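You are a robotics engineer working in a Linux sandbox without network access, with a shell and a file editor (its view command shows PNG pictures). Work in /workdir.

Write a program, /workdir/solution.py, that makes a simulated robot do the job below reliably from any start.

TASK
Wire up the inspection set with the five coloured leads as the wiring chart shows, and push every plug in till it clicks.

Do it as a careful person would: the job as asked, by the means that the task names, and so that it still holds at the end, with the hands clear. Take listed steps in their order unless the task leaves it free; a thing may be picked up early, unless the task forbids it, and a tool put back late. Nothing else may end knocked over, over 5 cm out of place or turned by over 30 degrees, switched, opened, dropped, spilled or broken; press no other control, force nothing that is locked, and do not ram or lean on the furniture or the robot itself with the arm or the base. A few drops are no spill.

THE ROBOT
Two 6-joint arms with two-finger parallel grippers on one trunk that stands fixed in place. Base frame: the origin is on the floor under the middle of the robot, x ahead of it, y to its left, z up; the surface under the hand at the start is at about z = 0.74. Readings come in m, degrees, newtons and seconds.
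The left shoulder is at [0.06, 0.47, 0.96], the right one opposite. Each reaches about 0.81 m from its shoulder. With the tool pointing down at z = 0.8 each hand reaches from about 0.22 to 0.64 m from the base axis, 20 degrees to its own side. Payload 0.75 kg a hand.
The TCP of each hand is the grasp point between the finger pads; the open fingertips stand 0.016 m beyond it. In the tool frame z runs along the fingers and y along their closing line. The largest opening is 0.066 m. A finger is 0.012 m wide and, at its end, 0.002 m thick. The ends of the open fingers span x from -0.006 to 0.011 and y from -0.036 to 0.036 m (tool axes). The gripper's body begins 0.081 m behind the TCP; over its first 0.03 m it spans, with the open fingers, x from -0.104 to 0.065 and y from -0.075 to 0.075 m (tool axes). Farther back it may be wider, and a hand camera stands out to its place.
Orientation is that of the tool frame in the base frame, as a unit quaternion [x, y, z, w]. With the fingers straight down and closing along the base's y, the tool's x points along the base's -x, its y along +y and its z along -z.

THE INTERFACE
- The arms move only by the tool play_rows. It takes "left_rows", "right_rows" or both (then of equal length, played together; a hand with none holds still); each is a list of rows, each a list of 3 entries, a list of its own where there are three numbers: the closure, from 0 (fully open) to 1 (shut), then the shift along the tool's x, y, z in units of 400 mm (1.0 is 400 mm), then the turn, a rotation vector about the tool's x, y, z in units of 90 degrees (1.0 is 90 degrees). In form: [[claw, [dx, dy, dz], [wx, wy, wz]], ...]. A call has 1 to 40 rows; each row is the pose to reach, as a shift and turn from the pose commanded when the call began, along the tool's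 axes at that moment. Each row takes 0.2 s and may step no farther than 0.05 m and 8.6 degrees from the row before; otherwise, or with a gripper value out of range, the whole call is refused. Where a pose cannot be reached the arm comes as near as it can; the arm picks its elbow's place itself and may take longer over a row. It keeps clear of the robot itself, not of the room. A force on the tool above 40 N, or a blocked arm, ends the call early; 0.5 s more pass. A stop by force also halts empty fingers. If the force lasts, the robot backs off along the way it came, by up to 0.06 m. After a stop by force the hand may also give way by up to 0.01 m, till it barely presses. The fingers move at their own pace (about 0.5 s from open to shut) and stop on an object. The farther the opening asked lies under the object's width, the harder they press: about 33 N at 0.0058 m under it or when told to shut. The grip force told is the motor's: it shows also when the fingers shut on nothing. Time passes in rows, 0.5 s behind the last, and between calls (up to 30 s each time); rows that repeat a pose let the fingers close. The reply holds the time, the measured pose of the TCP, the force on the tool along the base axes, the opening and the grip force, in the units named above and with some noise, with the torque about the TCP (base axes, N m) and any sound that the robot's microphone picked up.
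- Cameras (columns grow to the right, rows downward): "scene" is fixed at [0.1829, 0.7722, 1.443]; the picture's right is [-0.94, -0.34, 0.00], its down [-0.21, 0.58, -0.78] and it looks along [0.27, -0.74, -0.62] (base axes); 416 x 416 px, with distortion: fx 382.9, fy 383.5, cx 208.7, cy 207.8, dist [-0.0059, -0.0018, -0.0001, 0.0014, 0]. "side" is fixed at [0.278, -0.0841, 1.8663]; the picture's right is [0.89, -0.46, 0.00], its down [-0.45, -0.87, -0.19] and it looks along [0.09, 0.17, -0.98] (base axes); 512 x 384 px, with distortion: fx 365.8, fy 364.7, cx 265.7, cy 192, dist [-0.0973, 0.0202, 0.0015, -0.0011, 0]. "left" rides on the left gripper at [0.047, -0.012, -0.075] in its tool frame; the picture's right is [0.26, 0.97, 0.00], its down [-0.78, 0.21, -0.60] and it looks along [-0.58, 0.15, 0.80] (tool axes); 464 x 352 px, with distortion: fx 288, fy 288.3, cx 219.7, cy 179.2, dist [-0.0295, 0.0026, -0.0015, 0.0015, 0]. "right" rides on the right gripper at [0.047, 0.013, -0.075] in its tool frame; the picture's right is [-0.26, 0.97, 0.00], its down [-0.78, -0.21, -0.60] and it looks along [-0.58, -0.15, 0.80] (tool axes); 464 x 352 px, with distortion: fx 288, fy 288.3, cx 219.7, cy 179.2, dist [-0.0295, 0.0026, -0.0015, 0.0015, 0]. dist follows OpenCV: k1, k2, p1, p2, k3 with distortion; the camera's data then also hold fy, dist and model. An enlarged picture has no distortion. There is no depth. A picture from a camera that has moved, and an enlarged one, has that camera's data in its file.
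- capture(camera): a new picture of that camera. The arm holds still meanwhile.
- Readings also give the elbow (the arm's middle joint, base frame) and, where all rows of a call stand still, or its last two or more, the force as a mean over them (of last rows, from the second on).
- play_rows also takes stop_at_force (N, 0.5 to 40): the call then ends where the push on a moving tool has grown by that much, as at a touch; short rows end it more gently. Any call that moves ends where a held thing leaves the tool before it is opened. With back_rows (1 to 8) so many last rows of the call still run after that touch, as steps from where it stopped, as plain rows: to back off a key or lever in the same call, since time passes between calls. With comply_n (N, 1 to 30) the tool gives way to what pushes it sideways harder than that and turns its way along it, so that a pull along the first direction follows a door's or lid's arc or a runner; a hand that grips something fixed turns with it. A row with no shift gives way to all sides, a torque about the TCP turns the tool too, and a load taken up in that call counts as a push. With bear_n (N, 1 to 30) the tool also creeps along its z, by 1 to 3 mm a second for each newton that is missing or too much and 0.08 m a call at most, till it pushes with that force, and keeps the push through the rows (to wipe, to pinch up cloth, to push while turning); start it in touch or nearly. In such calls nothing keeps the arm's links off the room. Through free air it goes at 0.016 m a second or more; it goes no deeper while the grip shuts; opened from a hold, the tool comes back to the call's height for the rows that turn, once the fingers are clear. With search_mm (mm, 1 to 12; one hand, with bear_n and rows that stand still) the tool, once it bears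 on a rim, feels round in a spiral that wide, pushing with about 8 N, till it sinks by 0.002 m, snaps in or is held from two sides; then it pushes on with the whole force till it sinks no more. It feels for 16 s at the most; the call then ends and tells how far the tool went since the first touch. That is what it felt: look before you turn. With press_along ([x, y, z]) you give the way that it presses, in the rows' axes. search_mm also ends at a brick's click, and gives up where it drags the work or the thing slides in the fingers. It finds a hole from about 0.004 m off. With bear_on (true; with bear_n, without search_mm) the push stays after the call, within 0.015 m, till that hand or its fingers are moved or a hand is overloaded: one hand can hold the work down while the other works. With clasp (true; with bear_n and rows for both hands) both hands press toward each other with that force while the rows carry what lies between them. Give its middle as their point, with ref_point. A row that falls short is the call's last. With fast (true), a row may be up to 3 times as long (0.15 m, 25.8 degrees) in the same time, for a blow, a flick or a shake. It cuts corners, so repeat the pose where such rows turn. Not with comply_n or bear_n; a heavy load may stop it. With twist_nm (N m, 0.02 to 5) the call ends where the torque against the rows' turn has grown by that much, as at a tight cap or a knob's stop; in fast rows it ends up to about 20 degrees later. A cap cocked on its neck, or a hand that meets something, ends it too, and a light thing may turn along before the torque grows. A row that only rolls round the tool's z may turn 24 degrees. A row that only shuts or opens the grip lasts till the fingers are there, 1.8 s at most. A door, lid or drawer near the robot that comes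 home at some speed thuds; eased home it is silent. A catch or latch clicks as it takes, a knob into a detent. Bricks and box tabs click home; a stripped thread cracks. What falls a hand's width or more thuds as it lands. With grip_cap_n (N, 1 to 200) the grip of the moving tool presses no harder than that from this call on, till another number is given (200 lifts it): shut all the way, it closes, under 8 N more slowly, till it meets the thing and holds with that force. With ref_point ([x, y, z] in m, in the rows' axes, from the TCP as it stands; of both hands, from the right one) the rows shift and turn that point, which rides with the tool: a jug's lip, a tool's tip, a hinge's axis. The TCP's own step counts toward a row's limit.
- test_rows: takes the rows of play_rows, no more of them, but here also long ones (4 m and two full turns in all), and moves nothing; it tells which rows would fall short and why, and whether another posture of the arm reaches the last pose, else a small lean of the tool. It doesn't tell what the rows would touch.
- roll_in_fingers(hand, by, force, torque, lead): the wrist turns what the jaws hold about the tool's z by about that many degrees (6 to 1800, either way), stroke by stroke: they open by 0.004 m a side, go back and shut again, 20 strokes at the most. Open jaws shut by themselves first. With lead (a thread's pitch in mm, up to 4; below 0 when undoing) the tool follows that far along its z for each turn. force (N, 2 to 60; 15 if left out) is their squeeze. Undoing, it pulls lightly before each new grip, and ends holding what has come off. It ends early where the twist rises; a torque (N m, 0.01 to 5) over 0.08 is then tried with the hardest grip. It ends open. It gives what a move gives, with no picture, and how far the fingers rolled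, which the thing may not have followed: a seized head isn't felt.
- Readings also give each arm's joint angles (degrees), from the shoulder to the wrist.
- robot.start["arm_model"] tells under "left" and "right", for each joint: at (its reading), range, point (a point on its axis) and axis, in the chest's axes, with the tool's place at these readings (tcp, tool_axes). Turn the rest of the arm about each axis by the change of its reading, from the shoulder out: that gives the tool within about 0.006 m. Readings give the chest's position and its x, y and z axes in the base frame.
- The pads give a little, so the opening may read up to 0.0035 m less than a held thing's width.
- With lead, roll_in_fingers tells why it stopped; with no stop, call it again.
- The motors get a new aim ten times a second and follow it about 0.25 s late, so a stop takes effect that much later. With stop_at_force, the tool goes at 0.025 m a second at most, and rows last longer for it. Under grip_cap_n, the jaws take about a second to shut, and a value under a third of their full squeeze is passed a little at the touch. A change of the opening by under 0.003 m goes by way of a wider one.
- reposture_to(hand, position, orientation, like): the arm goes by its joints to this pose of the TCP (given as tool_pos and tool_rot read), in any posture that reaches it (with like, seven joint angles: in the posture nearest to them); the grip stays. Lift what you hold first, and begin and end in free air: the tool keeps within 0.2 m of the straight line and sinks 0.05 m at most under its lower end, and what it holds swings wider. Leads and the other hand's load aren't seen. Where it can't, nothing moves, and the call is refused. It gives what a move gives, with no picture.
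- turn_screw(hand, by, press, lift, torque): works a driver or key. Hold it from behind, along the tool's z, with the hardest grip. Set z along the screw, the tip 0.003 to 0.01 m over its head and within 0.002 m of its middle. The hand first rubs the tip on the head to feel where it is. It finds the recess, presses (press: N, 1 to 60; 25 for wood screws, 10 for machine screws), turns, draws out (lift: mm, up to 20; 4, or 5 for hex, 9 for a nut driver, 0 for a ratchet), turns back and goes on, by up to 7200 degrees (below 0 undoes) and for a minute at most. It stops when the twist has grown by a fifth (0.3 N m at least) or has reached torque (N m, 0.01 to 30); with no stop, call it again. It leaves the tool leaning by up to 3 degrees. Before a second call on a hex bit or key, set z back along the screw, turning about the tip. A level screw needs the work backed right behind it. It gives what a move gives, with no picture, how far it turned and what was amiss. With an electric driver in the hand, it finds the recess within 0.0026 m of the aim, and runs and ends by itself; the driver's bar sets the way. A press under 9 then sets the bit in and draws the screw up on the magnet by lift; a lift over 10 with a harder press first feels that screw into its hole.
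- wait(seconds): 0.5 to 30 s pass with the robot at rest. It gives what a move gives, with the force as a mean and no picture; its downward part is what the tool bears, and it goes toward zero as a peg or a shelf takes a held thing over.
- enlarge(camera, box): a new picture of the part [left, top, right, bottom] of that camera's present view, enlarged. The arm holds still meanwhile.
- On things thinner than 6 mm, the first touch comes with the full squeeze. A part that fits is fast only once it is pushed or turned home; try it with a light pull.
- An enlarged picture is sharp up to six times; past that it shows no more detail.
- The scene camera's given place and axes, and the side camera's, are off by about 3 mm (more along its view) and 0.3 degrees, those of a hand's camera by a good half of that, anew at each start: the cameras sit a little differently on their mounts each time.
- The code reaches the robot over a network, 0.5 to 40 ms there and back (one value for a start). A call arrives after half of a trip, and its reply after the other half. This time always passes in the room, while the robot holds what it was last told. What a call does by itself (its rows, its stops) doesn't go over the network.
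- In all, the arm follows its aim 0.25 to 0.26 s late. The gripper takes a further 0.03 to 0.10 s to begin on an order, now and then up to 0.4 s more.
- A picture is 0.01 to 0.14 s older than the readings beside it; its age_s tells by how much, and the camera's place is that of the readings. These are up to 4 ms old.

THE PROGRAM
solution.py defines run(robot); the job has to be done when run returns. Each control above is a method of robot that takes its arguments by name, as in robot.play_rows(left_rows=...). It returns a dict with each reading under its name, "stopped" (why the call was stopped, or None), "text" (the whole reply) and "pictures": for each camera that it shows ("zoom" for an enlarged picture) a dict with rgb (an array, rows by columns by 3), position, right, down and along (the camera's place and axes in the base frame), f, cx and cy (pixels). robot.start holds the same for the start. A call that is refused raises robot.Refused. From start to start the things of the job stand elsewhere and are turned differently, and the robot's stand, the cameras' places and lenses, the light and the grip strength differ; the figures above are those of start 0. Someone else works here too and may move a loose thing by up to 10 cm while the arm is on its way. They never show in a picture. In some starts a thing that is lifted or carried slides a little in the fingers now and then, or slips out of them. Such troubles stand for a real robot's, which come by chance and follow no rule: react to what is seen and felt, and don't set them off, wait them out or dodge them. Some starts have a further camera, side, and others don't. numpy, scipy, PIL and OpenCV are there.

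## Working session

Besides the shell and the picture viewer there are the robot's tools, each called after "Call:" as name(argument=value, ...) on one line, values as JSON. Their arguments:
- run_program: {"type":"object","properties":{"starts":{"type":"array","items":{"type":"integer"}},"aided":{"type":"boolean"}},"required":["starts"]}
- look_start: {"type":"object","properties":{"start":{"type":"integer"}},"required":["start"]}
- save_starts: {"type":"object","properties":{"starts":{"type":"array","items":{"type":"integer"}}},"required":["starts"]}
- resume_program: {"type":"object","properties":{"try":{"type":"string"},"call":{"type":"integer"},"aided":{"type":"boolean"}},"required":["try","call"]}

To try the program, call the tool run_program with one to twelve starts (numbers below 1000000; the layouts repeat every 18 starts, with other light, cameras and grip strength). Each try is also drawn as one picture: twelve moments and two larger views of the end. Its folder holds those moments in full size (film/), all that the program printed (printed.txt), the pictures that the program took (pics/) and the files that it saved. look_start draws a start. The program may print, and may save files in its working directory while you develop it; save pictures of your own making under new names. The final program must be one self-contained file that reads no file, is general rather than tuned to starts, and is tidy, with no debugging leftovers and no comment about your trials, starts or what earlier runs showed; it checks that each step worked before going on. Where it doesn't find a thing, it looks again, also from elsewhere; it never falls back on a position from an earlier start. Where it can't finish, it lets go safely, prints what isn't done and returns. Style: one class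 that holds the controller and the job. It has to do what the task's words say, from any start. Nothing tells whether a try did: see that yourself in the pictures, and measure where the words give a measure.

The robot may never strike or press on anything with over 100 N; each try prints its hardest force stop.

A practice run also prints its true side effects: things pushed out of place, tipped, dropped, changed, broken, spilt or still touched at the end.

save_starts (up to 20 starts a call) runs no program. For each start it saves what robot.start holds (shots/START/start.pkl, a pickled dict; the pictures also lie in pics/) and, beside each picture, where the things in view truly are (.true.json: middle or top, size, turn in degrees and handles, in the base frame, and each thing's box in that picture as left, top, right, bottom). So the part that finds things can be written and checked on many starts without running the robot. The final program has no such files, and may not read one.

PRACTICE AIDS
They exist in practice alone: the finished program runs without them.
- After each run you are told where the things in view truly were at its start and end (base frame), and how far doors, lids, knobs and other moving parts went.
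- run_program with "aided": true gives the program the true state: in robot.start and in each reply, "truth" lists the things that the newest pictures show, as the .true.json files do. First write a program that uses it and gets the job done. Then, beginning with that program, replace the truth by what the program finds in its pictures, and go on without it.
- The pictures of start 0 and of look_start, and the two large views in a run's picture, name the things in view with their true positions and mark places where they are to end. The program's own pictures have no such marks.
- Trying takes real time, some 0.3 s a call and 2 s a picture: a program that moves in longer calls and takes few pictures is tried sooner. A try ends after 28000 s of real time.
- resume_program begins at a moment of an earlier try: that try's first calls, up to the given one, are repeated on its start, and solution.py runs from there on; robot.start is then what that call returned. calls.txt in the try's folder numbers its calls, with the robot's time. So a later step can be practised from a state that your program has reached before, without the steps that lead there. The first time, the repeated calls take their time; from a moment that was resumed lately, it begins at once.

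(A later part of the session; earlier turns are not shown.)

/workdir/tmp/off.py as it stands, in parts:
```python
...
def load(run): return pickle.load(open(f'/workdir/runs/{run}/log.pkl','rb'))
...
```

```bash
cd /workdir; ls -la . src tmp runs | head -120; cat src/a_geom.py
```

```text
.:
total 48
drwxr-xr-x  8 agent agent 4096 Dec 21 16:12 .
drwxr-xr-x 22 root  root  4096 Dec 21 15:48 ..
-rw-r--r--  1 agent agent  434 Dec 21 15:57 devlog.py
drwxr-xr-x  2 agent agent 4096 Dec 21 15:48 pics
drwxr-xr-x 16 agent agent 4096 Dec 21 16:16 runs
drwxr-xr-x 20 agent agent 4096 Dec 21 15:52 shots
-rw-r--r--  1 agent agent 9558 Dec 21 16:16 solution.py
drwxr-xr-x  2 agent agent 4096 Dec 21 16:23 src
drwxr-xr-x  3 agent agent 4096 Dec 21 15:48 start0
drwxr-xr-x  2 agent agent 4096 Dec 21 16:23 tmp

runs:
total 64
drwxr-xr-x 16 agent agent 4096 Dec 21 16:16 .
drwxr-xr-x  8 agent agent 4096 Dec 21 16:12 ..
drwxr-xr-x  3 agent agent 4096 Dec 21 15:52 002_start1
drwxr-xr-x  4 agent agent 4096 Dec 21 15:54 003_start0
drwxr-xr-x  4 agent agent 4096 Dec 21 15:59 004_start0
drwxr-xr-x  4 agent agent 4096 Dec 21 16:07 005_start0
drwxr-xr-x  4 agent agent 4096 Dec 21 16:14 006_start1
drwxr-xr-x  4 agent agent 4096 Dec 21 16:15 006_start2
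drwxr-xr-x  4 agent agent 4096 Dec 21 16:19 007_start11
drwxr-xr-x  4 agent agent 4096 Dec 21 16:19 007_start14
drwxr-xr-x  4 agent agent 4096 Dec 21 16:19 007_start17
drwxr-xr-x  4 agent agent 4096 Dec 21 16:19 007_start3
drwxr-xr-x  4 agent agent 4096 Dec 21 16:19 007_start4
drwxr-xr-x  4 agent agent 4096 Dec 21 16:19 007_start5
drwxr-xr-x  4 agent agent 4096 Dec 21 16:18 007_start6
drwxr-xr-x  4 agent agent 4096 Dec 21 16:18 007_start8

src:
total 36
drwxr-xr-x 2 agent agent  4096 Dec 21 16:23 .
drwxr-xr-x 8 agent agent  4096 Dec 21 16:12 ..
-rw-r--r-- 1 agent agent  3954 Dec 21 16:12 a_geom.py
-rw-r--r-- 1 agent agent  8826 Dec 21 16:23 b_vision.py
-rw-r--r-- 1 agent agent 10714 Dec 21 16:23 c_est.py

tmp:
total 9596
drwxr-xr-x 2 agent agent    4096 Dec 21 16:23 .
drwxr-xr-x 8 agent agent    4096 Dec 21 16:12 ..
-rw-r--r-- 1 agent agent  913725 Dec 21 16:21 a.png
-rw-r--r-- 1 agent agent 2630930 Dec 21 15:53 b.png
-rw-r--r-- 1 agent agent  140371 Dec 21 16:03 ba0.pkl
-rw-r--r-- 1 agent agent    6812 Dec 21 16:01 ba0.py
-rw-r--r-- 1 agent agent    1818 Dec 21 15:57 common.py
-rw-r--r-- 1 agent agent     973 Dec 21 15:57 e1.py
-rw-r--r-- 1 agent agent    1899 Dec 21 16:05 e2.py
-rw-r--r-- 1 agent agent    3875 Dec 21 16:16 e3.py
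-rw-r--r-- 1 agent agent    1729 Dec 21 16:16 e3r.py
-rw-r--r-- 1 agent agent    2444 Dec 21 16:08 g.py
-rw-r--r-- 1 agent agent    1209 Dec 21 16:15 lag.py
-rw-r--r-- 1 agent agent     680 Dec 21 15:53 mont.py
-rw-r--r-- 1 agent agent    1272 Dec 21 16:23 off.py
-rw-r--r-- 1 agent agent  251644 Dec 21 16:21 sil.png
-rw-r--r-- 1 agent agent     538 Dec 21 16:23 t1.py
-rw-r--r-- 1 agent agent  249127 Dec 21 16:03 v003.png
-rw-r--r-- 1 agent agent  200735 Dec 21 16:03 v014.png
-rw-r--r-- 1 agent agent  203725 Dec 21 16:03 v017.png
-rw-r--r-- 1 agent agent  210604 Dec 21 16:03 v020.png
-rw-r--r-- 1 agent agent  217414 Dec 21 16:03 v023.png
-rw-r--r-- 1 agent agent  212327 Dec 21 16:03 v026.png
-rw-r--r-- 1 agent agent  207277 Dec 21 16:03 v029.png
-rw-r--r-- 1 agent agent  195712 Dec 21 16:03 v032.png
-rw-r--r-- 1 agent agent  190613 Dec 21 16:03 v035.png
-rw-r--r-- 1 agent agent  191168 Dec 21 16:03 v038.png
-rw-r--r-- 1 agent agent  197802 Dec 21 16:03 v040.png
-rw-r--r-- 1 agent agent  192014 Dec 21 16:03 v042.png
-rw-r--r-- 1 agent agent  211896 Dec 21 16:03 v044.png
-rw-r--r-- 1 agent agent  231277 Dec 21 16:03 v048.png
-rw-r--r-- 1 agent agent  221018 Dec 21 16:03 v051.png
-rw-r--r-- 1 agent agent  214834 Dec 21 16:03 v054.png
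-rw-r--r-- 1 agent agent  209443 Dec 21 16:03 v057.png
-rw-r--r-- 1 agent agent  205528 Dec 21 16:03 v060.png
-rw-r--r-- 1 agent agent  191579 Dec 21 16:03 v063.png
-rw-r--r-- 1 agent agent  197370 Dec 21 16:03 v066.png
-rw-r--r-- 1 agent agent  207855 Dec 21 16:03 v069.png
-rw-r--r-- 1 agent agent  209828 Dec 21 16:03 v072.png
-rw-r--r-- 1 agent agent  209768 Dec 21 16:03 v075.png
-rw-r--r-- 1 agent agent  210590 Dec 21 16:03 v078.png
-rw-r--r-- 1 agent agent  204613 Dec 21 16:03 v080.png
-rw-r--r-- 1 agent agent  196895 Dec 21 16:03 v082.png
-rw-r--r-- 1 agent agent  194121 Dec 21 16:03 v084.png
-rw-r--r-- 1 agent agent  179808 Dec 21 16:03 v086.png
import cv2
import numpy as np
from types import SimpleNamespace
from scipy.ndimage import map_coordinates
from scipy.spatial.transform import Rotation

HANDS = ("left", "right")
TABLE_Z = 0.74
UP = np.array([0.0, 0.0, 1.0])
MOTORS = [0, 1, 3, 4, 5, 6]


def unit(v):
    return v / np.maximum(np.linalg.norm(v, axis=-1, keepdims=True), 1e-12)


def turn(axis, angle):
    """Rotation matrix about the x (0), y (1) or z (2) axis."""
    c, s = np.cos(angle), np.sin(angle)
    i, j = (axis + 1) % 3, (axis + 2) % 3
    m = np.eye(3)
    m[i, i], m[i, j], m[j, i], m[j, j] = c, -s, s, c
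    return m


def pose(position=(0, 0, 0), axes=None):
    m = np.eye(4)
    m[:3, 3] = position
    if axes is not None:
        m[:3, :3] = axes
    return m


def inverse(m):
    return pose(-m[:3, :3].T @ m[:3, 3], m[:3, :3].T)


def nudge(six):
    """Pose made of a shift and a rotation vector."""
    return pose(six[:3], cv2.Rodrigues(np.array(six[3:], float))[0])


def rotation_vector(axes):
    return Rotation.from_matrix(axes).as_rotvec()


def apply(m, points):
    return np.asarray(points) @ m[:3, :3].T + m[:3, 3]


def shifted(m, offset):
    return pose(m[:3, 3] + offset, m[:3, :3])


def between(a, b, share):
    spin = rotation_vector(a[:3, :3].T @ b[:3, :3])
    return pose(a[:3, 3] + share * (b[:3, 3] - a[:3, 3]), a[:3, :3] @ cv2.Rodrigues(share * spin)[0])


def wrap(angle):
    return (angle + np.pi) % (2 * np.pi) - np.pi


def tool_pose(position, tilt, heading=0.0):
    """Fingers leaning forward from straight down by tilt, toward heading."""
    return pose(position, turn(2, heading) @ turn(1, np.pi - tilt))


def forward(arm, q):
    """Tool pose, Jacobian and joint places for motor angles q."""
    r1 = turn(2, arm.sense * q[0])
    r2 = r1 @ turn(1, q[1])
    r3 = r2 @ turn(1, q[2] - np.pi / 2)
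    r4 = r3 @ turn(0, arm.sense * q[3])
    r5 = r4 @ turn(1, q[4])
    elbow = arm.shoulder + r2 @ arm.upper
    wrist = elbow + r3[:, 0] * arm.fore
    tip = wrist + r5[:, 0] * arm.reach
    axes = np.array([arm.sense * UP, r1[:, 1], r1[:, 1], arm.sense * r3[:, 0], r4[:, 1], arm.sense * r5[:, 0]])
    places = np.array([arm.shoulder, arm.shoulder, elbow, wrist, wrist, wrist])
    jacobian = np.vstack([np.cross(axes, tip - places).T, axes.T])
    return pose(tip, r5 @ turn(0, arm.sense * q[5]) @ turn(1, np.pi / 2)), jacobian, places


def backward(arm, target):
    """Motor angles for a tool pose (elbow up, wrist bent down), or None when out of reach."""
    wrist = target[:3, 3] - target[:3, 2] * arm.reach - arm.shoulder
    upper, span = np.linalg.norm(arm.upper), np.linalg.norm(wrist)
    bend = (span ** 2 - upper ** 2 - arm.fore ** 2) / (2 * upper * arm.fore)
    if not -0.9 < bend < 0.985:
        return None
    bend = np.arccos(bend)
    crook = np.arctan2(arm.upper[0], arm.upper[2])
    azimuth = np.arctan2(wrist[1], wrist[0])
    q2 = np.arctan2(np.hypot(*wrist[:2]), wrist[2]) - np.arcsin(arm.fore * np.sin(bend) / span) - crook
    q3 = bend + crook
    m = (turn(2, azimuth) @ turn(1, q2 + q3 - np.pi / 2)).T @ target[:3, :3] @ turn(1, -np.pi / 2)
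    return np.array([arm.sense * azimuth, q2, q3, arm.sense * np.arctan2(m[1, 0], -m[2, 0]),
                     np.arccos(np.clip(m[0, 0], -1, 1)), arm.sense * np.arctan2(m[0, 1], m[0, 2])])


def describe_arm(model, chest):
    """Link lengths and joint ranges from the robot's own arm model."""
    points, axes = np.array(model["point"]), np.array(model["axis"])
    upper = points[3] - points[1]
    forearm = unit(points[5] - points[3])
    crook = np.radians(model["at"][3]) - np.arccos(unit(upper) @ forearm)
    return SimpleNamespace(
        shoulder=points[1] + chest, sense=np.sign(axes[0][2]),
        upper=np.linalg.norm(upper) * np.array([np.sin(crook), 0, np.cos(crook)]),
        fore=np.linalg.norm(points[5] - points[3]), reach=np.linalg.norm(model["tcp"] - points[5]),
        limits=np.radians(np.array(model["range"])[MOTORS]))
```

```bash
cd /workdir; cat src/b_vision.py src/c_est.py
```

```text
# The inspection set from the robot's left to its right: width, height and depth of each housing, and
# each socket's place on the face (to the left of the middle) with the lead that the chart gives it.
DEVICES = (
    ("bar light", 0.068, 0.073, 0.16, ((0.0, "red"),)),
    ("light driver", 0.118, 0.083, 0.10, ((0.03, "red"), (-0.03, "white"))),
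    ("computer", 0.248, 0.088, 0.15, ((0.09, "white"), (0.03, "yellow"), (-0.03, "green"), (-0.09, "blue"))),
    ("part sensor", 0.048, 0.078, 0.06, ((0.0, "yellow"),)),
    ("area camera", 0.058, 0.078, 0.07, ((0.0, "green"),)),
    ("depth camera", 0.098, 0.078, 0.05, ((0.0, "blue"),)),
)
DEVICE_GAP = 0.0425
PLATE_RIM = 0.002
SOCKET_HEIGHT = 0.039
LAMP_OFFSET = -0.0156
BEZELS = {"red": (0.0085,), "white": (0.0075,), "yellow": (0.0075,),
          "green": (0.0105, 0.0085), "blue": (0.0106, 0.0066)}
SOCKETS = [SimpleNamespace(device=i, name=device[0], offset=offset, colour=colour)
           for i, device in enumerate(DEVICES) for offset, colour in device[4]]

# Corners of a hull round one finger: tool x, distance outward from its pad, tool z.
FINGER = np.array([[0.009, 0, 0.017], [-0.002, 0, 0.017], [-0.019, 0, -0.062], [0.018, 0, -0.05],
                   [0.009, 0.003, 0.017], [0.015, 0.035, -0.022], [0.02, 0.09, -0.04], [-0.019, 0.09, -0.062]])

# The estimate: for each arm its joints' zero errors, sag, loose play and the camera's seat; then the row.
ZERO, SAG, PLAY, SEAT = np.arange(6), np.arange(6, 12), np.arange(12, 18), np.arange(18, 24)
ARM_STATES = 24
ROW = 2 * ARM_STATES + np.arange(4 + 3 * len(DEVICES))
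PLAY_SPREAD = np.radians([0.25, 0.2, 0.2, 0.3, 0.3, 0.3])
ARM_SPREAD = np.r_[np.radians([1.5, 1.5, 1.5, 2, 2, 2]), np.radians([0.001, 0.8, 0.8, 0.5, 0.8, 0.001]), PLAY_SPREAD,
                   [0.0012] * 3, np.radians([0.2] * 3)]
ROW_SPREAD = np.r_[0.03, 0.12, 0.05, 0.006, [0.002, 0.002, 0.01] * len(DEVICES)]


def project(view, points):
    """Pixels of points given in the camera's frame."""
    x, y = (points[:, :2] / np.maximum(points[:, 2:], 0.005)).T
    k1, k2, p1, p2, k3 = view.dist
    r = np.minimum(x * x + y * y, 2.0)
    s = 1 + r * (k1 + r * (k2 + r * k3))
    u = x * s + 2 * p1 * x * y + p2 * (r + 2 * x * x)
    v = y * s + 2 * p2 * x * y + p1 * (r + 2 * y * y)
    return np.c_[view.cx + view.fx * u, view.cy + view.fy * v]


def sample(image, pixels, order=1):
    return map_coordinates(image, [pixels[..., 1], pixels[..., 0]], order=order, mode="nearest")


def in_clear(view, pixels, clear=None):
    """Which pixels lie in the picture and aren't hidden by the fingers."""
    clear = view.clear if clear is None else clear
    inside = (pixels > 1).all(-1) & (pixels < np.array(clear.shape[::-1]) - 2).all(-1)
    return inside & (sample(clear, pixels, 0) > 0)


def resample(view, camera, origin, across, down, shape):
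    """The picture laid flat on a plane, and where it is seen. across and down are one cell's steps."""
    rows, columns = np.mgrid[:shape[0], :shape[1]]
    points = apply(inverse(camera), origin + columns.reshape(-1, 1) * across + rows.reshape(-1, 1) * down)
    pixels = project(view, points)
    seen = (in_clear(view, pixels) & (points[:, 2] > 0.02)).reshape(shape)
    grid = np.clip(pixels, -9, 9999).reshape(*shape, 2).astype(np.float32)
    return cv2.remap(view.rgb, grid, None, cv2.INTER_LINEAR, borderMode=cv2.BORDER_REPLICATE), seen


def peaks(score, radius, floor, most):
    """Rows and columns of the highest local maxima."""
    top = cv2.dilate(score, np.ones((2 * radius + 1,) * 2, np.uint8))
    found = np.argwhere((score >= top) & (score > floor))
    kept = []
    for spot in found[np.argsort(-score[tuple(found.T)])][:20 * most]:
        if all(np.abs(spot - other).max() > radius for other in kept):
            kept.append(spot)
    return kept[:most]


def best_step(strength, steps, reach):
    """Offset and height of the peak in each row of strength, preferring those near zero."""
    rows = np.arange(len(strength))
    last = len(steps) - 2
    j = np.argmax(strength * np.exp(-0.5 * (steps / reach[:, None]) ** 2), 1).clip(1, last)
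    for _ in range(3):
        j = (j + (strength[rows, j + 1] > strength[rows, j]) - (strength[rows, j - 1] > strength[rows, j])).clip(1, last)
    a, b, c = strength[rows, j - 1], strength[rows, j], strength[rows, j + 1]
    return steps[j] + (steps[1] - steps[0]) * np.clip(0.5 * (a - c) / (a - 2 * b + c - 1e-9), -0.5, 0.5), b


def picture_normals(view, points, tangents, outward):
    """Pixels of edge points (camera frame), the edge's unit normal there, and pixels per mm across it."""
    pixels = project(view, points)
    along = project(view, points + 0.001 * tangents) - pixels
    normals = unit(np.c_[along[:, 1], -along[:, 0]])
    scale = ((project(view, points + 0.001 * outward) - pixels) * normals).sum(1)
    return pixels, normals * np.sign(scale)[:, None], np.abs(scale)


def face_outline():
    """Light-to-dark edges of the plates: device, socket (or -1), place and normal as (left, up)."""
    edges = []
    for i, (_, width, height, _, _) in enumerate(DEVICES):
        half, top = width / 2 - PLATE_RIM, height - PLATE_RIM
        for u in np.linspace(0.004 - half, half - 0.004, int(width / 0.005)):
            edges += [(i, -1, u, top, 0, 1), (i, -1, u, PLATE_RIM, 0, -1)]
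        for v in np.linspace(0.007, top - 0.005, 13):
            edges += [(i, -1, half, v, 1, 0), (i, -1, -half, v, -1, 0)]
    for k, socket in enumerate(SOCKETS):
        bezel = BEZELS[socket.colour]
        ring = [(np.cos(t), np.sin(t)) for t in np.arange(24) * np.pi / 12]
        if len(bezel) == 1:
            rim = [(bezel[0] * c, bezel[0] * s, -c, -s) for c, s in ring]
        else:
            rim = [edge for t in np.linspace(-0.8, 0.8, 6) for s in (1, -1)
                   for edge in ((t * bezel[0], s * bezel[1], 0, -s), (s * bezel[0], t * bezel[1], -s, 0))]
        edges += [(socket.device, k, socket.offset + u, SOCKET_HEIGHT + v, a, b) for u, v, a, b in rim]
    edges = np.array(edges)
    flat = np.zeros((len(edges), 1))
    return SimpleNamespace(device=edges[:, 0].astype(int), socket=edges[:, 1].astype(int),
                           place=np.hstack([flat, edges[:, 2:4]]), normal=np.hstack([flat, edges[:, 4:6]]))


def device_frames(state):
    """Pose of each device: origin at the foot of its face, x into it, y to the left."""
    x, y, heading, gap = state[ROW[:4]]
    widths = np.array([device[1] for device in DEVICES])
    places = -(np.cumsum(widths + gap) - widths / 2)
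    row = pose([x, y, TABLE_Z], turn(2, heading))
    return np.array([row @ pose([dx, place + dy, 0], turn(2, spin))
                     for place, (dx, dy, spin) in zip(places - places[2], state[ROW[4:]].reshape(-1, 3))])


def socket_frames(state):
    frames = device_frames(state)
    return np.array([frames[s.device] @ pose([0, s.offset, SOCKET_HEIGHT]) for s in SOCKETS])


def on_devices(state, devices, points):
    frames = device_frames(state)[devices]
    return np.einsum("nij,nj->ni", frames[:, :3, :3], points) + frames[:, :3, 3]


def joint_errors(arm, q, state):
    """How far each joint truly stands from its motor's reading."""
    tool, jacobian, places = forward(arm, q)
    masses = ((places[2], 0.9, 2), (places[3], 0.8, 3), (0.5 * (places[3] + tool[:3, 3]), 1.0, 6))
    load = np.zeros(6)
    for place, mass, carriers in masses:
        load[:carriers] += mass * (np.cross(place - places, -UP) * jacobian[3:].T).sum(1)[:carriers]
    own = state[arm.states]
    return own[ZERO] + own[PLAY] + own[SAG] * load / [1, 0.7, 0.4, 0.05, 0.05, 1]


def true_tool(arm, q, state):
    return forward(arm, q + joint_errors(arm, q, state))[0]


def slopes(function, values, which):
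    """Value of a function and its derivatives by some of its arguments."""
    base = function(values)
    columns = []
    for i in which:
        moved = values.copy()
        moved[i] += 1e-5
        columns.append((function(moved) - base) / 1e-5)
    return base, np.stack(columns, -1)


def robust_update(misfit, start, prior, cov, which, noise, rounds=3):
    """Gauss-Newton steps on a Gaussian prior and misfits with outliers; gives values and covariance."""
    values = start.copy()
    for _ in range(rounds):
        error, part = slopes(misfit, values, which)
        jacobian = np.zeros((len(error), len(values)))
        jacobian[:, which] = part
        step = np.zeros(len(values))
        for lenience in (9, 4, 1, 1):
            weight = 1 / (noise ** 2 + (error + jacobian @ step) ** 2 / (2 * lenience))
            gain = np.linalg.inv(np.eye(len(values)) + cov @ (jacobian.T * weight) @ jacobian)
            step = gain @ (prior - values - cov @ (jacobian.T @ (weight * error)))
        values = values + step
    after = gain @ cov
    return values, (after + after.T) / 2


class Wiring:
    def __init__(self, robot):
        self.robot = robot
        start = robot.start
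        self.arms = {}
        for i, hand in enumerate(HANDS):
            arm = describe_arm(start["arm_model"][hand], np.array(start["chest position"]))
            arm.hand, arm.states = hand, i * ARM_STATES + np.arange(ARM_STATES)
            self.arms[hand] = arm
        self.read(start)
        for hand, arm in self.arms.items():
            arm.mount = inverse(forward(arm, arm.q)[0]) @ self.camera_as_read(start["pictures"][hand])
            arm.seen_at = arm.q
        self.state = np.zeros(ROW[-1] + 1)
        self.state[ROW[:4]] = 0.555, 0.0, 0.0, DEVICE_GAP
        self.cov = np.diag(np.r_[ARM_SPREAD, ARM_SPREAD, ROW_SPREAD] ** 2)
        self.outline = face_outline()
        self.seated = set()

    def read(self, reply):
        """Takes the motors' angles from a reply, sharpened by the tool pose that it gives."""
        self.reply = reply
        for hand, arm in self.arms.items():
            q = np.radians(np.array(reply[hand + "_joint angles"])[MOTORS])
            tool, jacobian, _ = forward(arm, q)
            spin = rotation_vector(Rotation.from_quat(reply[hand + "_tool_rot"]).as_matrix() @ tool[:3, :3].T)
            weights = np.array([10, 10, 10, 1, 1, 1])
            scaled = jacobian * weights[:, None]
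            error = weights * np.r_[reply[hand + "_tool_pos"] - tool[:3, 3], spin]
            arm.q = q + np.linalg.solve(scaled.T @ scaled + 2 * np.eye(6), scaled.T @ error)
            arm.width = reply[hand + "_width"]

    # ---------------------------------------------------------------- pictures

    @staticmethod
    def camera_as_read(picture):
        u, _, vt = np.linalg.svd(np.array([picture["right"], picture["down"], picture["along"]]).T)
        return pose(picture["position"], u @ vt)

    def make_view(self, arm, picture):
        view = SimpleNamespace(arm=arm, q=arm.q, rgb=np.ascontiguousarray(picture["rgb"]), fx=picture["f"],
                               fy=picture.get("fy", picture["f"]), cx=picture["cx"], cy=picture["cy"],
                               dist=picture.get("dist", np.zeros(5)))
        view.from_tool = inverse(forward(arm, arm.q)[0]) @ self.camera_as_read(picture)
        view.grey = cv2.GaussianBlur(view.rgb.min(2).astype(np.float32), (0, 0), 0.7)
        view.clear = np.ones(view.grey.shape, np.uint8)
        to_camera = inverse(self.seat(arm))
        for side in (1, -1):
            hull = project(view, apply(to_camera, (FINGER + [0, arm.width / 2, 0]) * [1, side, 1]))
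            cv2.fillConvexPoly(view.clear, cv2.convexHull(np.clip(hull, -9e3, 9e3).round().astype(np.int32)), 0)
        margin = int(round(view.fx / 100))
        view.clear = cv2.erode(view.clear, np.ones((2 * margin + 1,) * 2, np.uint8))
        return view

    def seat(self, arm):
        """The hand camera's pose in the tool frame."""
        return arm.mount @ nudge(self.state[arm.states[SEAT]])

    def camera(self, view, state=None):
        state = self.state if state is None else state
        return true_tool(view.arm, view.q, state) @ view.from_tool @ nudge(state[view.arm.states[SEAT]])

    def loosen(self, arm):
        """The joints' play is forgotten as the arm moves on."""
        keep = np.exp(-np.abs(arm.q - arm.seen_at).max() / 0.15 - 0.02)
        play = arm.states[PLAY]
        self.state[play] *= keep
        self.cov[play] *= keep
        self.cov[:, play] *= keep
        self.cov[play, play] += (1 - keep ** 2) * PLAY_SPREAD ** 2
        arm.seen_at = arm.q

    def socket_pixels(self, view, state):
        return project(view, apply(inverse(self.camera(view, state)), socket_frames(state)[:, :3, 3]))

    def socket_spots(self, view):
        """Places on the row's plane where a dark patch lies within a light ring."""
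        frame = device_frames(self.state)[2]
        camera = self.camera(view)
        cell = 0.001
        middle = apply(inverse(frame), camera[:3, 3])[1]
        origin = apply(frame, [0, middle + 0.45, SOCKET_HEIGHT + 0.08])
        across, down = -cell * frame[:3, 1], -cell * UP
        flat, seen = resample(view, camera, origin, across, down, (160, 900))
        light = np.log(flat.min(2).astype(np.float32) + 15)
        core = cv2.dilate(cv2.blur(light, (5, 5)), np.ones((3, 5), np.uint8))
        around = cv2.blur(light, (3, 3))
        ring = [(int(round(13 * np.sin(t))), int(round(15 * np.cos(t)))) for t in (np.arange(12) + 0.5) * np.pi / 6]
        rings = np.sort([np.roll(around, shift, (0, 1)) for shift in ring], 0)
        score = (rings[1] - core) * cv2.erode(seen.astype(np.uint8), np.ones((17, 21), np.uint8))
        spots = []
        for row, column in peaks(score, 10, 0.25, 12):
            patch = light[max(row - 13, 0):row + 14, max(column - 14, 0):column + 15]
            weight = np.clip(rings[1, row, column] - 0.15 - patch, 0, 0.3) + 1e-9
            rows, columns = np.mgrid[:patch.shape[0], :patch.shape[1]]
            row, column = (max(row - 13, 0) + np.average(rows, weights=weight),
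                           max(column - 14, 0) + np.average(columns, weights=weight))
            spots.append(origin + column * across + row * down)
        return np.array(spots).reshape(-1, 3)

    def match_spots(self, view, spots, start):
        """Pairs spots with sockets in the most likely way; gives its score and the estimate it leads to."""
        which = np.r_[view.arm.states, ROW]
        expected, jacobian = slopes(lambda s: self.socket_pixels(view, s), start, which)
        empty = [k for k in range(len(SOCKETS)) if k not in self.seated]
        best = (0.0, start)
        for seed in [(k, j) for k in empty for j in range(len(spots))]:
            step, cov = (self.state - start)[which], self.cov[np.ix_(which, which)]
            pairs = np.zeros((len(SOCKETS), len(spots)), bool)
            pairs[seed] = True
            free = np.zeros_like(pairs)
            free[empty] = True
            score = 0.0
            while pairs.any():
                spread = jacobian @ cov @ jacobian.transpose(0, 2, 1) + np.eye(2) * (view.fx / 200) ** 2
                misses = spots[None] - (expected + jacobian @ step)[:, None]
                cost = np.where(pairs, np.einsum("kji,kil,kjl->kj", misses, np.linalg.inv(spread), misses), np.inf)
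                k, j = np.unravel_index(np.argmin(cost), cost.shape)
                if cost[k, j] > 14 or np.abs(spots[j] - expected[k]).max() > 0.3 * view.fx:
                    break
                gain = cov @ jacobian[k].T @ np.linalg.inv(spread[k])
                step, cov = step + gain @ misses[k, j], cov - gain @ jacobian[k] @ cov
                score += 1 - cost[k, j] / 16
                free[k], free[:, j] = False, False
                pairs = free
            if score > best[0]:
                best = (score, start.copy())
                best[1][which] += step
        return best

    def plate_edges(self, view, state, reach_mm):
        """Which outline points are in sight, and of those found: index, pixel and normal."""
        outline = self.outline
        to_camera = inverse(self.camera(view, state))
        points = apply(to_camera, on_devices(state, outline.device, outline.place))
        outward = apply(to_camera, on_devices(state, outline.device, outline.place + outline.normal)) - points
        tangents = np.cross(outward, to_camera[:3, :3] @ device_frames(state)[2][:3, 0])
        pixels, normals, scale = picture_normals(view, points, tangents, outward)
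        sight = (points[:, 2] > 0.03) & (scale > 0.4) & ~np.isin(outline.socket, list(self.seated))
        index = np.flatnonzero(sight & in_clear(view, pixels + 2 * normals) & in_clear(view, pixels - 3 * normals))
        if len(index) < 8:
            return 0, index[:0], pixels[:0], normals[:0]
        pixels, normals = pixels[index], normals[index]
        steps = np.arange(-16, 16.1, 0.5)
        profile = sample(view.grey, pixels[:, None] + normals[:, None] * steps[:, None])
        reach = np.clip(scale[index] * reach_mm, 1.2, 9)
        offset, strength = best_step(profile[:, :-2] - profile[:, 2:], steps[1:-1], reach)
        found = pixels + normals * offset[:, None]
        light = sample(view.grey, found - 2 * normals)
        level = np.percentile(light, 70)
        good = (strength > 0.05 * level) & (light > 0.62 * level) & (np.abs(offset) < 1.6 * reach)
        good &= in_clear(view, found)
        return len(index), index[good], found[good], normals[good]

    def fit_plates(self, view, state, reaches=(3, 2, 1.2, 0.8)):
        """Fits the plates' edges from a first guess; gives a score, the estimate and its covariance."""
        which = np.r_[view.arm.states, ROW]
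        noise = 0.5 + view.fx / 800
        for reach in reaches:
            sought, index, found, normals = self.plate_edges(view, state, reach)
            if len(index) < 10:
                return -np.inf, None, None
            devices, places = self.outline.device[index], self.outline.place[index]

            def misfit(s):
                points = apply(inverse(self.camera(view, s)), on_devices(s, devices, places))
                return ((project(view, points) - found) * normals).sum(1)

            state, cov = robust_update(misfit, state, self.state, self.cov, which, noise, rounds=1)
        hits = (np.abs(misfit(state)) < noise).sum()
        view.hits, view.sought = hits, sought
        return hits - 0.5 * sought, state, cov

    def study_plates(self, view):
        """Corrects the estimate of the arm and of the row by the face plates in a picture."""
        self.loosen(view.arm)
        places = self.socket_spots(view)
        spots = project(view, apply(inverse(self.camera(view)), places))
        starts = [self.state]
        if self.cov[ROW[1], ROW[1]] > 0.03 ** 2:
            shifts = (places[:, 1, None] - socket_frames(self.state)[:, 1, 3]).ravel()
            starts = [self.state + shift * (np.arange(len(self.state)) == ROW[1])
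                      for shift in np.unique(np.round(shifts[np.abs(shifts) < 0.35] / 0.04)) * 0.04]
        matches = sorted((self.match_spots(view, spots, start) for start in starts), key=lambda match: -match[0])
        guesses = []
        for _, guess in matches:
            if len(guesses) < 4 and all(abs(guess[ROW[1]] - other[ROW[1]]) > 0.02 for other in guesses):
                guesses.append(guess)
        fits = [self.fit_plates(view, guess) for guess in guesses]
        score, state, cov = max(fits, key=lambda fit: fit[0], default=(-np.inf, None, None))
        view.score = score
        if score < 5:
            return False
        self.state, self.cov = state, cov
        return True
```

```bash
cd /workdir; cat tmp/e3.py tmp/e3r.py; cat tmp/off.py tmp/t1.py tmp/mont.py
```

```text
import pickle
LOG=open('dev.txt','w',buffering=1)
class M:
    def __init__(s,robot):
        s.robot=robot; s.log=[('start',{},robot.start,None)]; s.arms={}; s.tag=''
        for h in HANDS:
            a=describe_arm(robot.start['arm_model'][h],np.array(robot.start['chest position'])); s.arms[h]=a
            a.claw=0.; a.lag=np.c_[np.radians([0,-.5,.1,0,0,0]),np.radians([.2,1.1,.55,.25,.35,.35])]
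            a.cov=np.array([np.diag(np.radians([.5,.4])**2)]*6); a.way=np.zeros(6)
        s.read(robot.start)
        for a in s.arms.values(): a.aim=forward(a,a.q)[0]; a.aim_q=a.q.copy()
    def read(s,r):
        s.last=r
        for h,a in s.arms.items():
            q=np.radians(np.array(r[h+'_joint angles'])[MOTORS]); T,Jm,_=forward(a,q)
            e=np.r_[r[h+'_tool_pos']-T[:3,3],rotation_vector(Rotation.from_quat(r[h+'_tool_rot']).as_matrix()@T[:3,:3].T)]
            W=np.array([10,10,10,1,1,1.]); A=Jm*W[:,None]
            a.q=q+np.linalg.solve(A.T@A+2*np.eye(6),A.T@(W*e))
    def call(s,n,**k):
        r=getattr(s.robot,n)(**k)
        if 'left_tool_pos' in r: s.read(r)
        s.log.append((n,k,r,dict(tag=s.tag,arms={h:pickle.loads(pickle.dumps(vars(a))) for h,a in s.arms.items()})))
        return r
    def follow(s,h,path,hold=1,**kw):
        a=s.arms[h]; q0=a.q.copy(); prev=q0; e=a.aim_q-q0; aims=[]; way=np.zeros(6); run=np.zeros(6)
        for q in path:
            d=q-prev; mv=np.abs(d)>2e-4; sg=np.where(mv,np.sign(d),way)
            run=np.where(sg==way,run+np.abs(d),np.abs(d)); way=sg
            e=np.where(mv,a.lag[:,0]+way*a.lag[:,1],e)
            if not aims: aims.append(prev+e)
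            aims.append(q+e); prev=q
        Ts=[a.aim]
        for q in aims:
            T=forward(a,q)[0]; P=Ts[-1]
            n=int(max(np.linalg.norm(T[:3,3]-P[:3,3])/0.045,np.linalg.norm(rotation_vector(P[:3,:3].T@T[:3,:3]))/0.14))+1
            Ts+=[between(P,T,k/n) for k in range(1,n+1)]
        Ts=Ts[1:]+[Ts[-1]]*hold
        for i in range(0,len(Ts),40):
            rel=[inverse(a.aim)@T for T in Ts[i:i+40]]
            rows=[[a.claw,list(T[:3,3]/0.4),list(rotation_vector(T[:3,:3])/(np.pi/2))] for T in rel]
            a.aim=Ts[i:i+40][-1]; a.aim_q=aims[-1]; a.goal=path[-1]
            a.way=np.where(way!=0,way,a.way)
            r=s.call('play_rows',**{h+'_rows':rows},**kw)
        for i in range(6):
            a.cov[i]+=np.diag([.03,.012])**2*min(np.abs(a.q-q0).max(),.5)**2+np.eye(2)*np.radians(.02)**2
            got=(a.q[i]-path[-1][i])*way[i]+run[i]
            if way[i] and got>np.radians(.12):
                H=np.array([1,way[i]]); K=a.cov[i]@H/(H@a.cov[i]@H+np.radians(.05)**2)
                a.lag[i]+=K*(a.aim_q[i]-a.q[i]-H@a.lag[i]); a.cov[i]-=np.outer(K,H@a.cov[i])
        T=forward(a,a.q)[0]; G=forward(a,path[-1])[0]
        print(file=LOG,*[h,s.tag[:10],'err',((T-G)[:3,3]*1000).round(1),'dq',np.degrees(a.q-path[-1]).round(2),'b',np.degrees(a.lag[:,0]).round(2),'w',np.degrees(a.lag[:,1]).round(2),'q',np.degrees(a.q).round(),r['stopped'] or ''])
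        return r
    def move(s,h,T,step=0.03,**kw):
        a=s.arms[h]; P=forward(a,a.q)[0]
        n=int(max(np.linalg.norm(T[:3,3]-P[:3,3])/step,np.linalg.norm(rotation_vector(P[:3,:3].T@T[:3,:3]))/0.1))+1
        size=max(np.linalg.norm(T[:3,3]-P[:3,3]),np.linalg.norm(rotation_vector(P[:3,:3].T@T[:3,:3]))*0.3,1e-6)
        left=[0.0]
        while True:
            nx=left[-1]+min(step,0.001+0.7*left[-1])
            if nx>=size: break
            left.append(nx)
        path=[backward(a,between(P,T,1-d/size)) for d in left[::-1]]
        if any(q is None for q in path): print('unreachable',T[:3,3],file=LOG); return None
        return s.follow(h,path,**kw)
    def cap(s,c): return s.call('capture',camera=c)['pictures'][c]
    def save(s): pickle.dump(s.log,open('log.pkl','wb'))
np.set_printoptions(precision=4,suppress=True,linewidth=220)
def run(robot):
    m=M(robot); rad=np.radians
    truth=[t for t in robot.start['truth'] if 'plug' in t['name']] if isinstance(robot.start['truth'],list) else robot.start['truth']
    try:
        m.move('right',tool_pose([0.3,-0.35,1.0],0)); m.move('left',tool_pose([0.3,0.35,1.0],0))
        for h,sg in(('left',1),('right',-1)):
            a=m.arms[h]
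            m.tag='high'; m.move(h,tool_pose([0.36,0.22*sg,1.08],0)); m.cap(h)
            m.tag='row'; m.move(h,tool_pose([0.33,0.18*sg,0.93],rad(48))); m.cap(h)
            m.tag='face'
            for x,y,z,t,hd in((.43,.02,.85,40,0),(.43,.17,.85,40,0),(.44,.32,.86,25,0),(.47,.42,.83,12,-15),(.47,.27,.83,20,10),(.47,.12,.83,30,-10)):
                m.move(h,tool_pose([x,y*sg,z],rad(t),rad(hd*sg))); m.cap(h)
            G=tool_pose([.45,.15*sg,.82],rad(35)); m.tag='fine'
            for i in range(4): m.move(h,G)
            for i in range(1,6): m.tag='adv'; m.move(h,shifted(G,[.004*i,0,0]))
            m.tag='face'; m.cap(h)
            a.claw=0.45
            for c in (('yellow','white','red') if h=='left' else ('green','blue')):
                ts=[t for t in truth if t['name']==c+' plug']
                if not ts: continue
                t=max(ts,key=lambda t:sg*t['centre'][1]); m.tag='plug '+json.dumps(t)
                G=tool_pose(t['centre'],rad(30 if abs(t['centre'][1])<.2 else 18),rad(t['yaw']+90))
                G=shifted(G,-G[:3,2]*0.065)
                if backward(a,G) is None: continue
                tag=m.tag; m.tag='hover'; m.move(h,shifted(G,[0,0,.04])); m.move(h,G); m.tag=tag; m.cap(h); m.tag='up'; m.move(h,shifted(G,[0,0,.04]))
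            a.claw=0; m.move(h,tool_pose([0.3,0.35*sg,1.0],0))
    finally: m.save()
import json
import pickle,sys,glob,time,json
for f in sorted(glob.glob('/workdir/src/*.py')): exec(open(f).read())
np.set_printoptions(precision=2,suppress=True,linewidth=200)
def load(run): return pickle.load(open(f'/workdir/runs/{run}/log.pkl','rb'))
def replay(run):
    log=load(run); W=Wiring(SimpleNamespace(start=log[0][2]))
    for i,(n,k,r,m) in enumerate(log[1:],1):
        if 'left_tool_pos' in r: W.read(r)
        if n in('capture','enlarge') and k['camera'] in HANDS:
            yield W,W.make_view(W.arms[k['camera']],r['pictures'][k['camera'] if n=='capture' else 'zoom']),m,i,r
def draw(W,v,pts=None):
    im=v.rgb[...,::-1].copy(); o=W.outline
    P=apply(inverse(W.camera(v)),on_devices(W.state,o.device,o.place)); q=project(v,P)
    for p in q[in_clear(v,q)&(P[:,2]>.02)]: cv2.circle(im,(int(round(p[0])),int(round(p[1]))),1,(0,0,255),-1)
    return im
def sheet(ims,cols,out='/workdir/tmp/a.png',scale=1):
    h=max(i.shape[0] for i in ims); w=max(i.shape[1] for i in ims); M=np.zeros((-(-len(ims)//cols)*h,cols*w,3),np.uint8)
    for k,i in enumerate(ims): M[k//cols*h:k//cols*h+i.shape[0],k%cols*w:k%cols*w+i.shape[1]]=i
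    cv2.imwrite(out,M if scale==1 else cv2.resize(M,None,fx=scale,fy=scale,interpolation=cv2.INTER_AREA if scale<1 else cv2.INTER_CUBIC))
exec(open('/workdir/tmp/off.py').read())
for run in sys.argv[1:]:
    out=[];t=time.time(); ims=[]
    for W,v,m,i,r in replay(run):
        if m['tag']=='high': continue
        s0=W.state.copy(); c0=W.camera(v); v.hits=v.sought=0
        ok=W.study_plates(v); out.append(f"{m['tag'][0]}{v.hits}/{v.sought}{'' if ok else '!'}")
        ims.append(draw(W,v))
    print(run,'%.0fs'%(time.time()-t),' '.join(out)); print('   row',W.state[ROW[:4]]*[1000,1000,57.3,1000],(W.state[ROW[4:]].reshape(-1,3)*[1000,1000,57.3]).T.round(1).tolist())
import sys,cv2,numpy as np,os
def mont(files,cols,scale,out):
    ims=[cv2.imread(f) if os.path.exists(f) else None for f in files]
    h=max(i.shape[0] for i in ims if i is not None); w=max(i.shape[1] for i in ims if i is not None)
    rows=(len(ims)+cols-1)//cols
    M=np.zeros((rows*h,cols*w,3),np.uint8)
    for k,i in enumerate(ims):
        if i is None: continue
        M[k//cols*h:k//cols*h+i.shape[0],k%cols*w:k%cols*w+i.shape[1]]=i
    if scale!=1: M=cv2.resize(M,None,fx=scale,fy=scale,interpolation=cv2.INTER_CUBIC if scale>1 else cv2.INTER_AREA)
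    cv2.imwrite(out,M)
if __name__=='__main__':
    mont(sys.argv[4:],int(sys.argv[2]),float(sys.argv[3]),sys.argv[1])
```

View /workdir/start0/pics/000_scene.png

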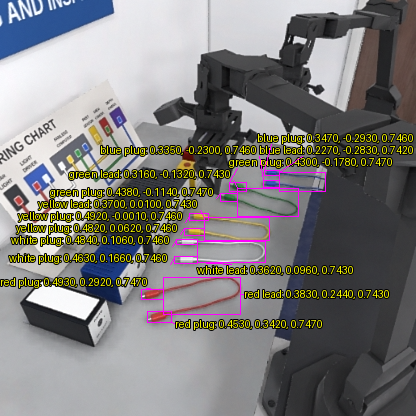

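```bash
cd /workdir; ls shots/0 shots/0/pics runs/007_start4 runs/007_start4/pics | head -80; python3 -c "
import json
print(json.dumps(json.load(open('/workdir/shots/0/pics/000_side.true.json')))[:5000])"
```

```text
runs/007_start4:
calls.txt
dev.txt
film
film.png
log.pkl
pics
printed.txt
solution.py

runs/007_start4/pics:
000_left.json
000_left.png
000_right.json
000_right.png
000_scene.json
000_scene.png
000_side.json
000_side.png
005_left.json
005_left.png
008_left.json
008_left.png
010_left.json
010_left.png
013_left.json
013_left.png
015_left.json
015_left.png
018_left.json
018_left.png
020_left.json
020_left.png
023_left.json
023_left.png
035_left.json
035_left.png
039_left.json
039_left.png
044_left.json
044_left.png
049_left.json
049_left.png
054_right.json
054_right.png
057_right.json
057_right.png
059_right.json
059_right.png
062_right.json
062_right.png
064_right.json
064_right.png
067_right.json
067_right.png
069_right.json
069_right.png
072_right.json
072_right.png
084_right.json
084_right.png
088_right.json
088_right.png
093_right.json
093_right.png

shots/0:
pics
start.pkl

shots/0/pics:
000_left.json
000_left.png
000_left.true.json
000_right.json
000_right.png
000_right.true.json
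000_scene.json
000_scene.png
000_scene.true.json
{"time_s": 0.0, "things": [{"name": "red lead", "centre": [0.383, 0.244, 0.743], "corners": [[0.435, 0.327, 0.747], [0.311, 0.214, 0.742], [0.339, 0.184, 0.742], [0.475, 0.277, 0.747]], "top_z": 0.747, "box": [230, 127, 268, 180]}, {"name": "red plug", "centre": [0.453, 0.342, 0.747], "size": [0.014, 0.014, 0.052], "yaw": -51.0, "tilt": 90, "foot_top_z": [0.74, 0.754]}, {"name": "red plug", "centre": [0.493, 0.292, 0.747], "size": [0.014, 0.014, 0.052], "yaw": -51.0, "tilt": 90, "foot_top_z": [0.74, 0.754], "box": [267, 121, 275, 136]}, {"name": "white lead", "centre": [0.362, 0.096, 0.743], "corners": [[0.439, 0.157, 0.746], [0.288, 0.091, 0.742], [0.298, 0.052, 0.742], [0.46, 0.097, 0.746]], "top_z": 0.747, "box": [242, 172, 291, 220]}, {"name": "white plug", "centre": [0.463, 0.166, 0.746], "size": [0.013, 0.013, 0.056], "yaw": -71.0, "tilt": 90, "foot_top_z": [0.74, 0.753], "box": [275, 160, 287, 172]}, {"name": "white plug", "centre": [0.484, 0.106, 0.746], "size": [0.013, 0.013, 0.056], "yaw": -71.0, "tilt": 90, "foot_top_z": [0.74, 0.753], "box": [290, 173, 302, 186]}, {"name": "yellow lead", "centre": [0.37, 0.01, 0.743], "corners": [[0.456, 0.057, 0.746], [0.298, 0.022, 0.742], [0.301, -0.023, 0.742], [0.467, -0.006, 0.746]], "top_z": 0.747, "box": [262, 196, 308, 237]}, {"name": "yellow plug", "centre": [0.482, 0.062, 0.746], "size": [0.013, 0.013, 0.056], "yaw": -80.0, "tilt": 90, "foot_top_z": [0.74, 0.753], "box": [294, 187, 309, 198]}, {"name": "yellow plug", "centre": [0.492, -0.001, 0.746], "size": [0.013, 0.013, 0.056], "yaw": -80.0, "tilt": 90, "foot_top_z": [0.74, 0.753], "box": [308, 203, 322, 214]}, {"name": "green lead", "centre": [0.316, -0.132, 0.743], "corners": [[0.248, -0.104, 0.742], [0.24, -0.144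, 0.742], [0.404, -0.175, 0.747], [0.412, -0.111, 0.747]], "top_z": 0.748, "box": [277, 251, 316, 282]}, {"name": "green plug", "centre": [0.438, -0.114, 0.747], "size": [0.016, 0.015, 0.055], "yaw": -97.0, "tilt": 90, "foot_top_z": [0.74, 0.755], "box": [308, 244, 325, 253]}, {"name": "green plug", "centre": [0.43, -0.178, 0.747], "size": [0.016, 0.015, 0.055], "yaw": -97.0, "tilt": 90, "foot_top_z": [0.74, 0.755], "box": [315, 264, 333, 274]}, {"name": "blue lead", "centre": [0.227, -0.283, 0.742], "corners": [[0.312, -0.235, 0.746], [0.155, -0.272, 0.739], [0.159, -0.316, 0.739], [0.324, -0.298, 0.746]], "top_z": 0.746, "box": [273, 305, 312, 352]}, {"name": "blue plug", "centre": [0.335, -0.23, 0.746], "size": [0.017, 0.012, 0.051], "yaw": -80.0, "tilt": 90, "foot_top_z": [0.74, 0.752], "box": [298, 293, 313, 306]}, {"name": "blue plug", "centre": [0.347, -0.293, 0.746], "size": [0.017, 0.012, 0.051], "yaw": -79.0, "tilt": 90, "foot_top_z": [0.74, 0.752], "box": [312, 310, 327, 323]}]}
```

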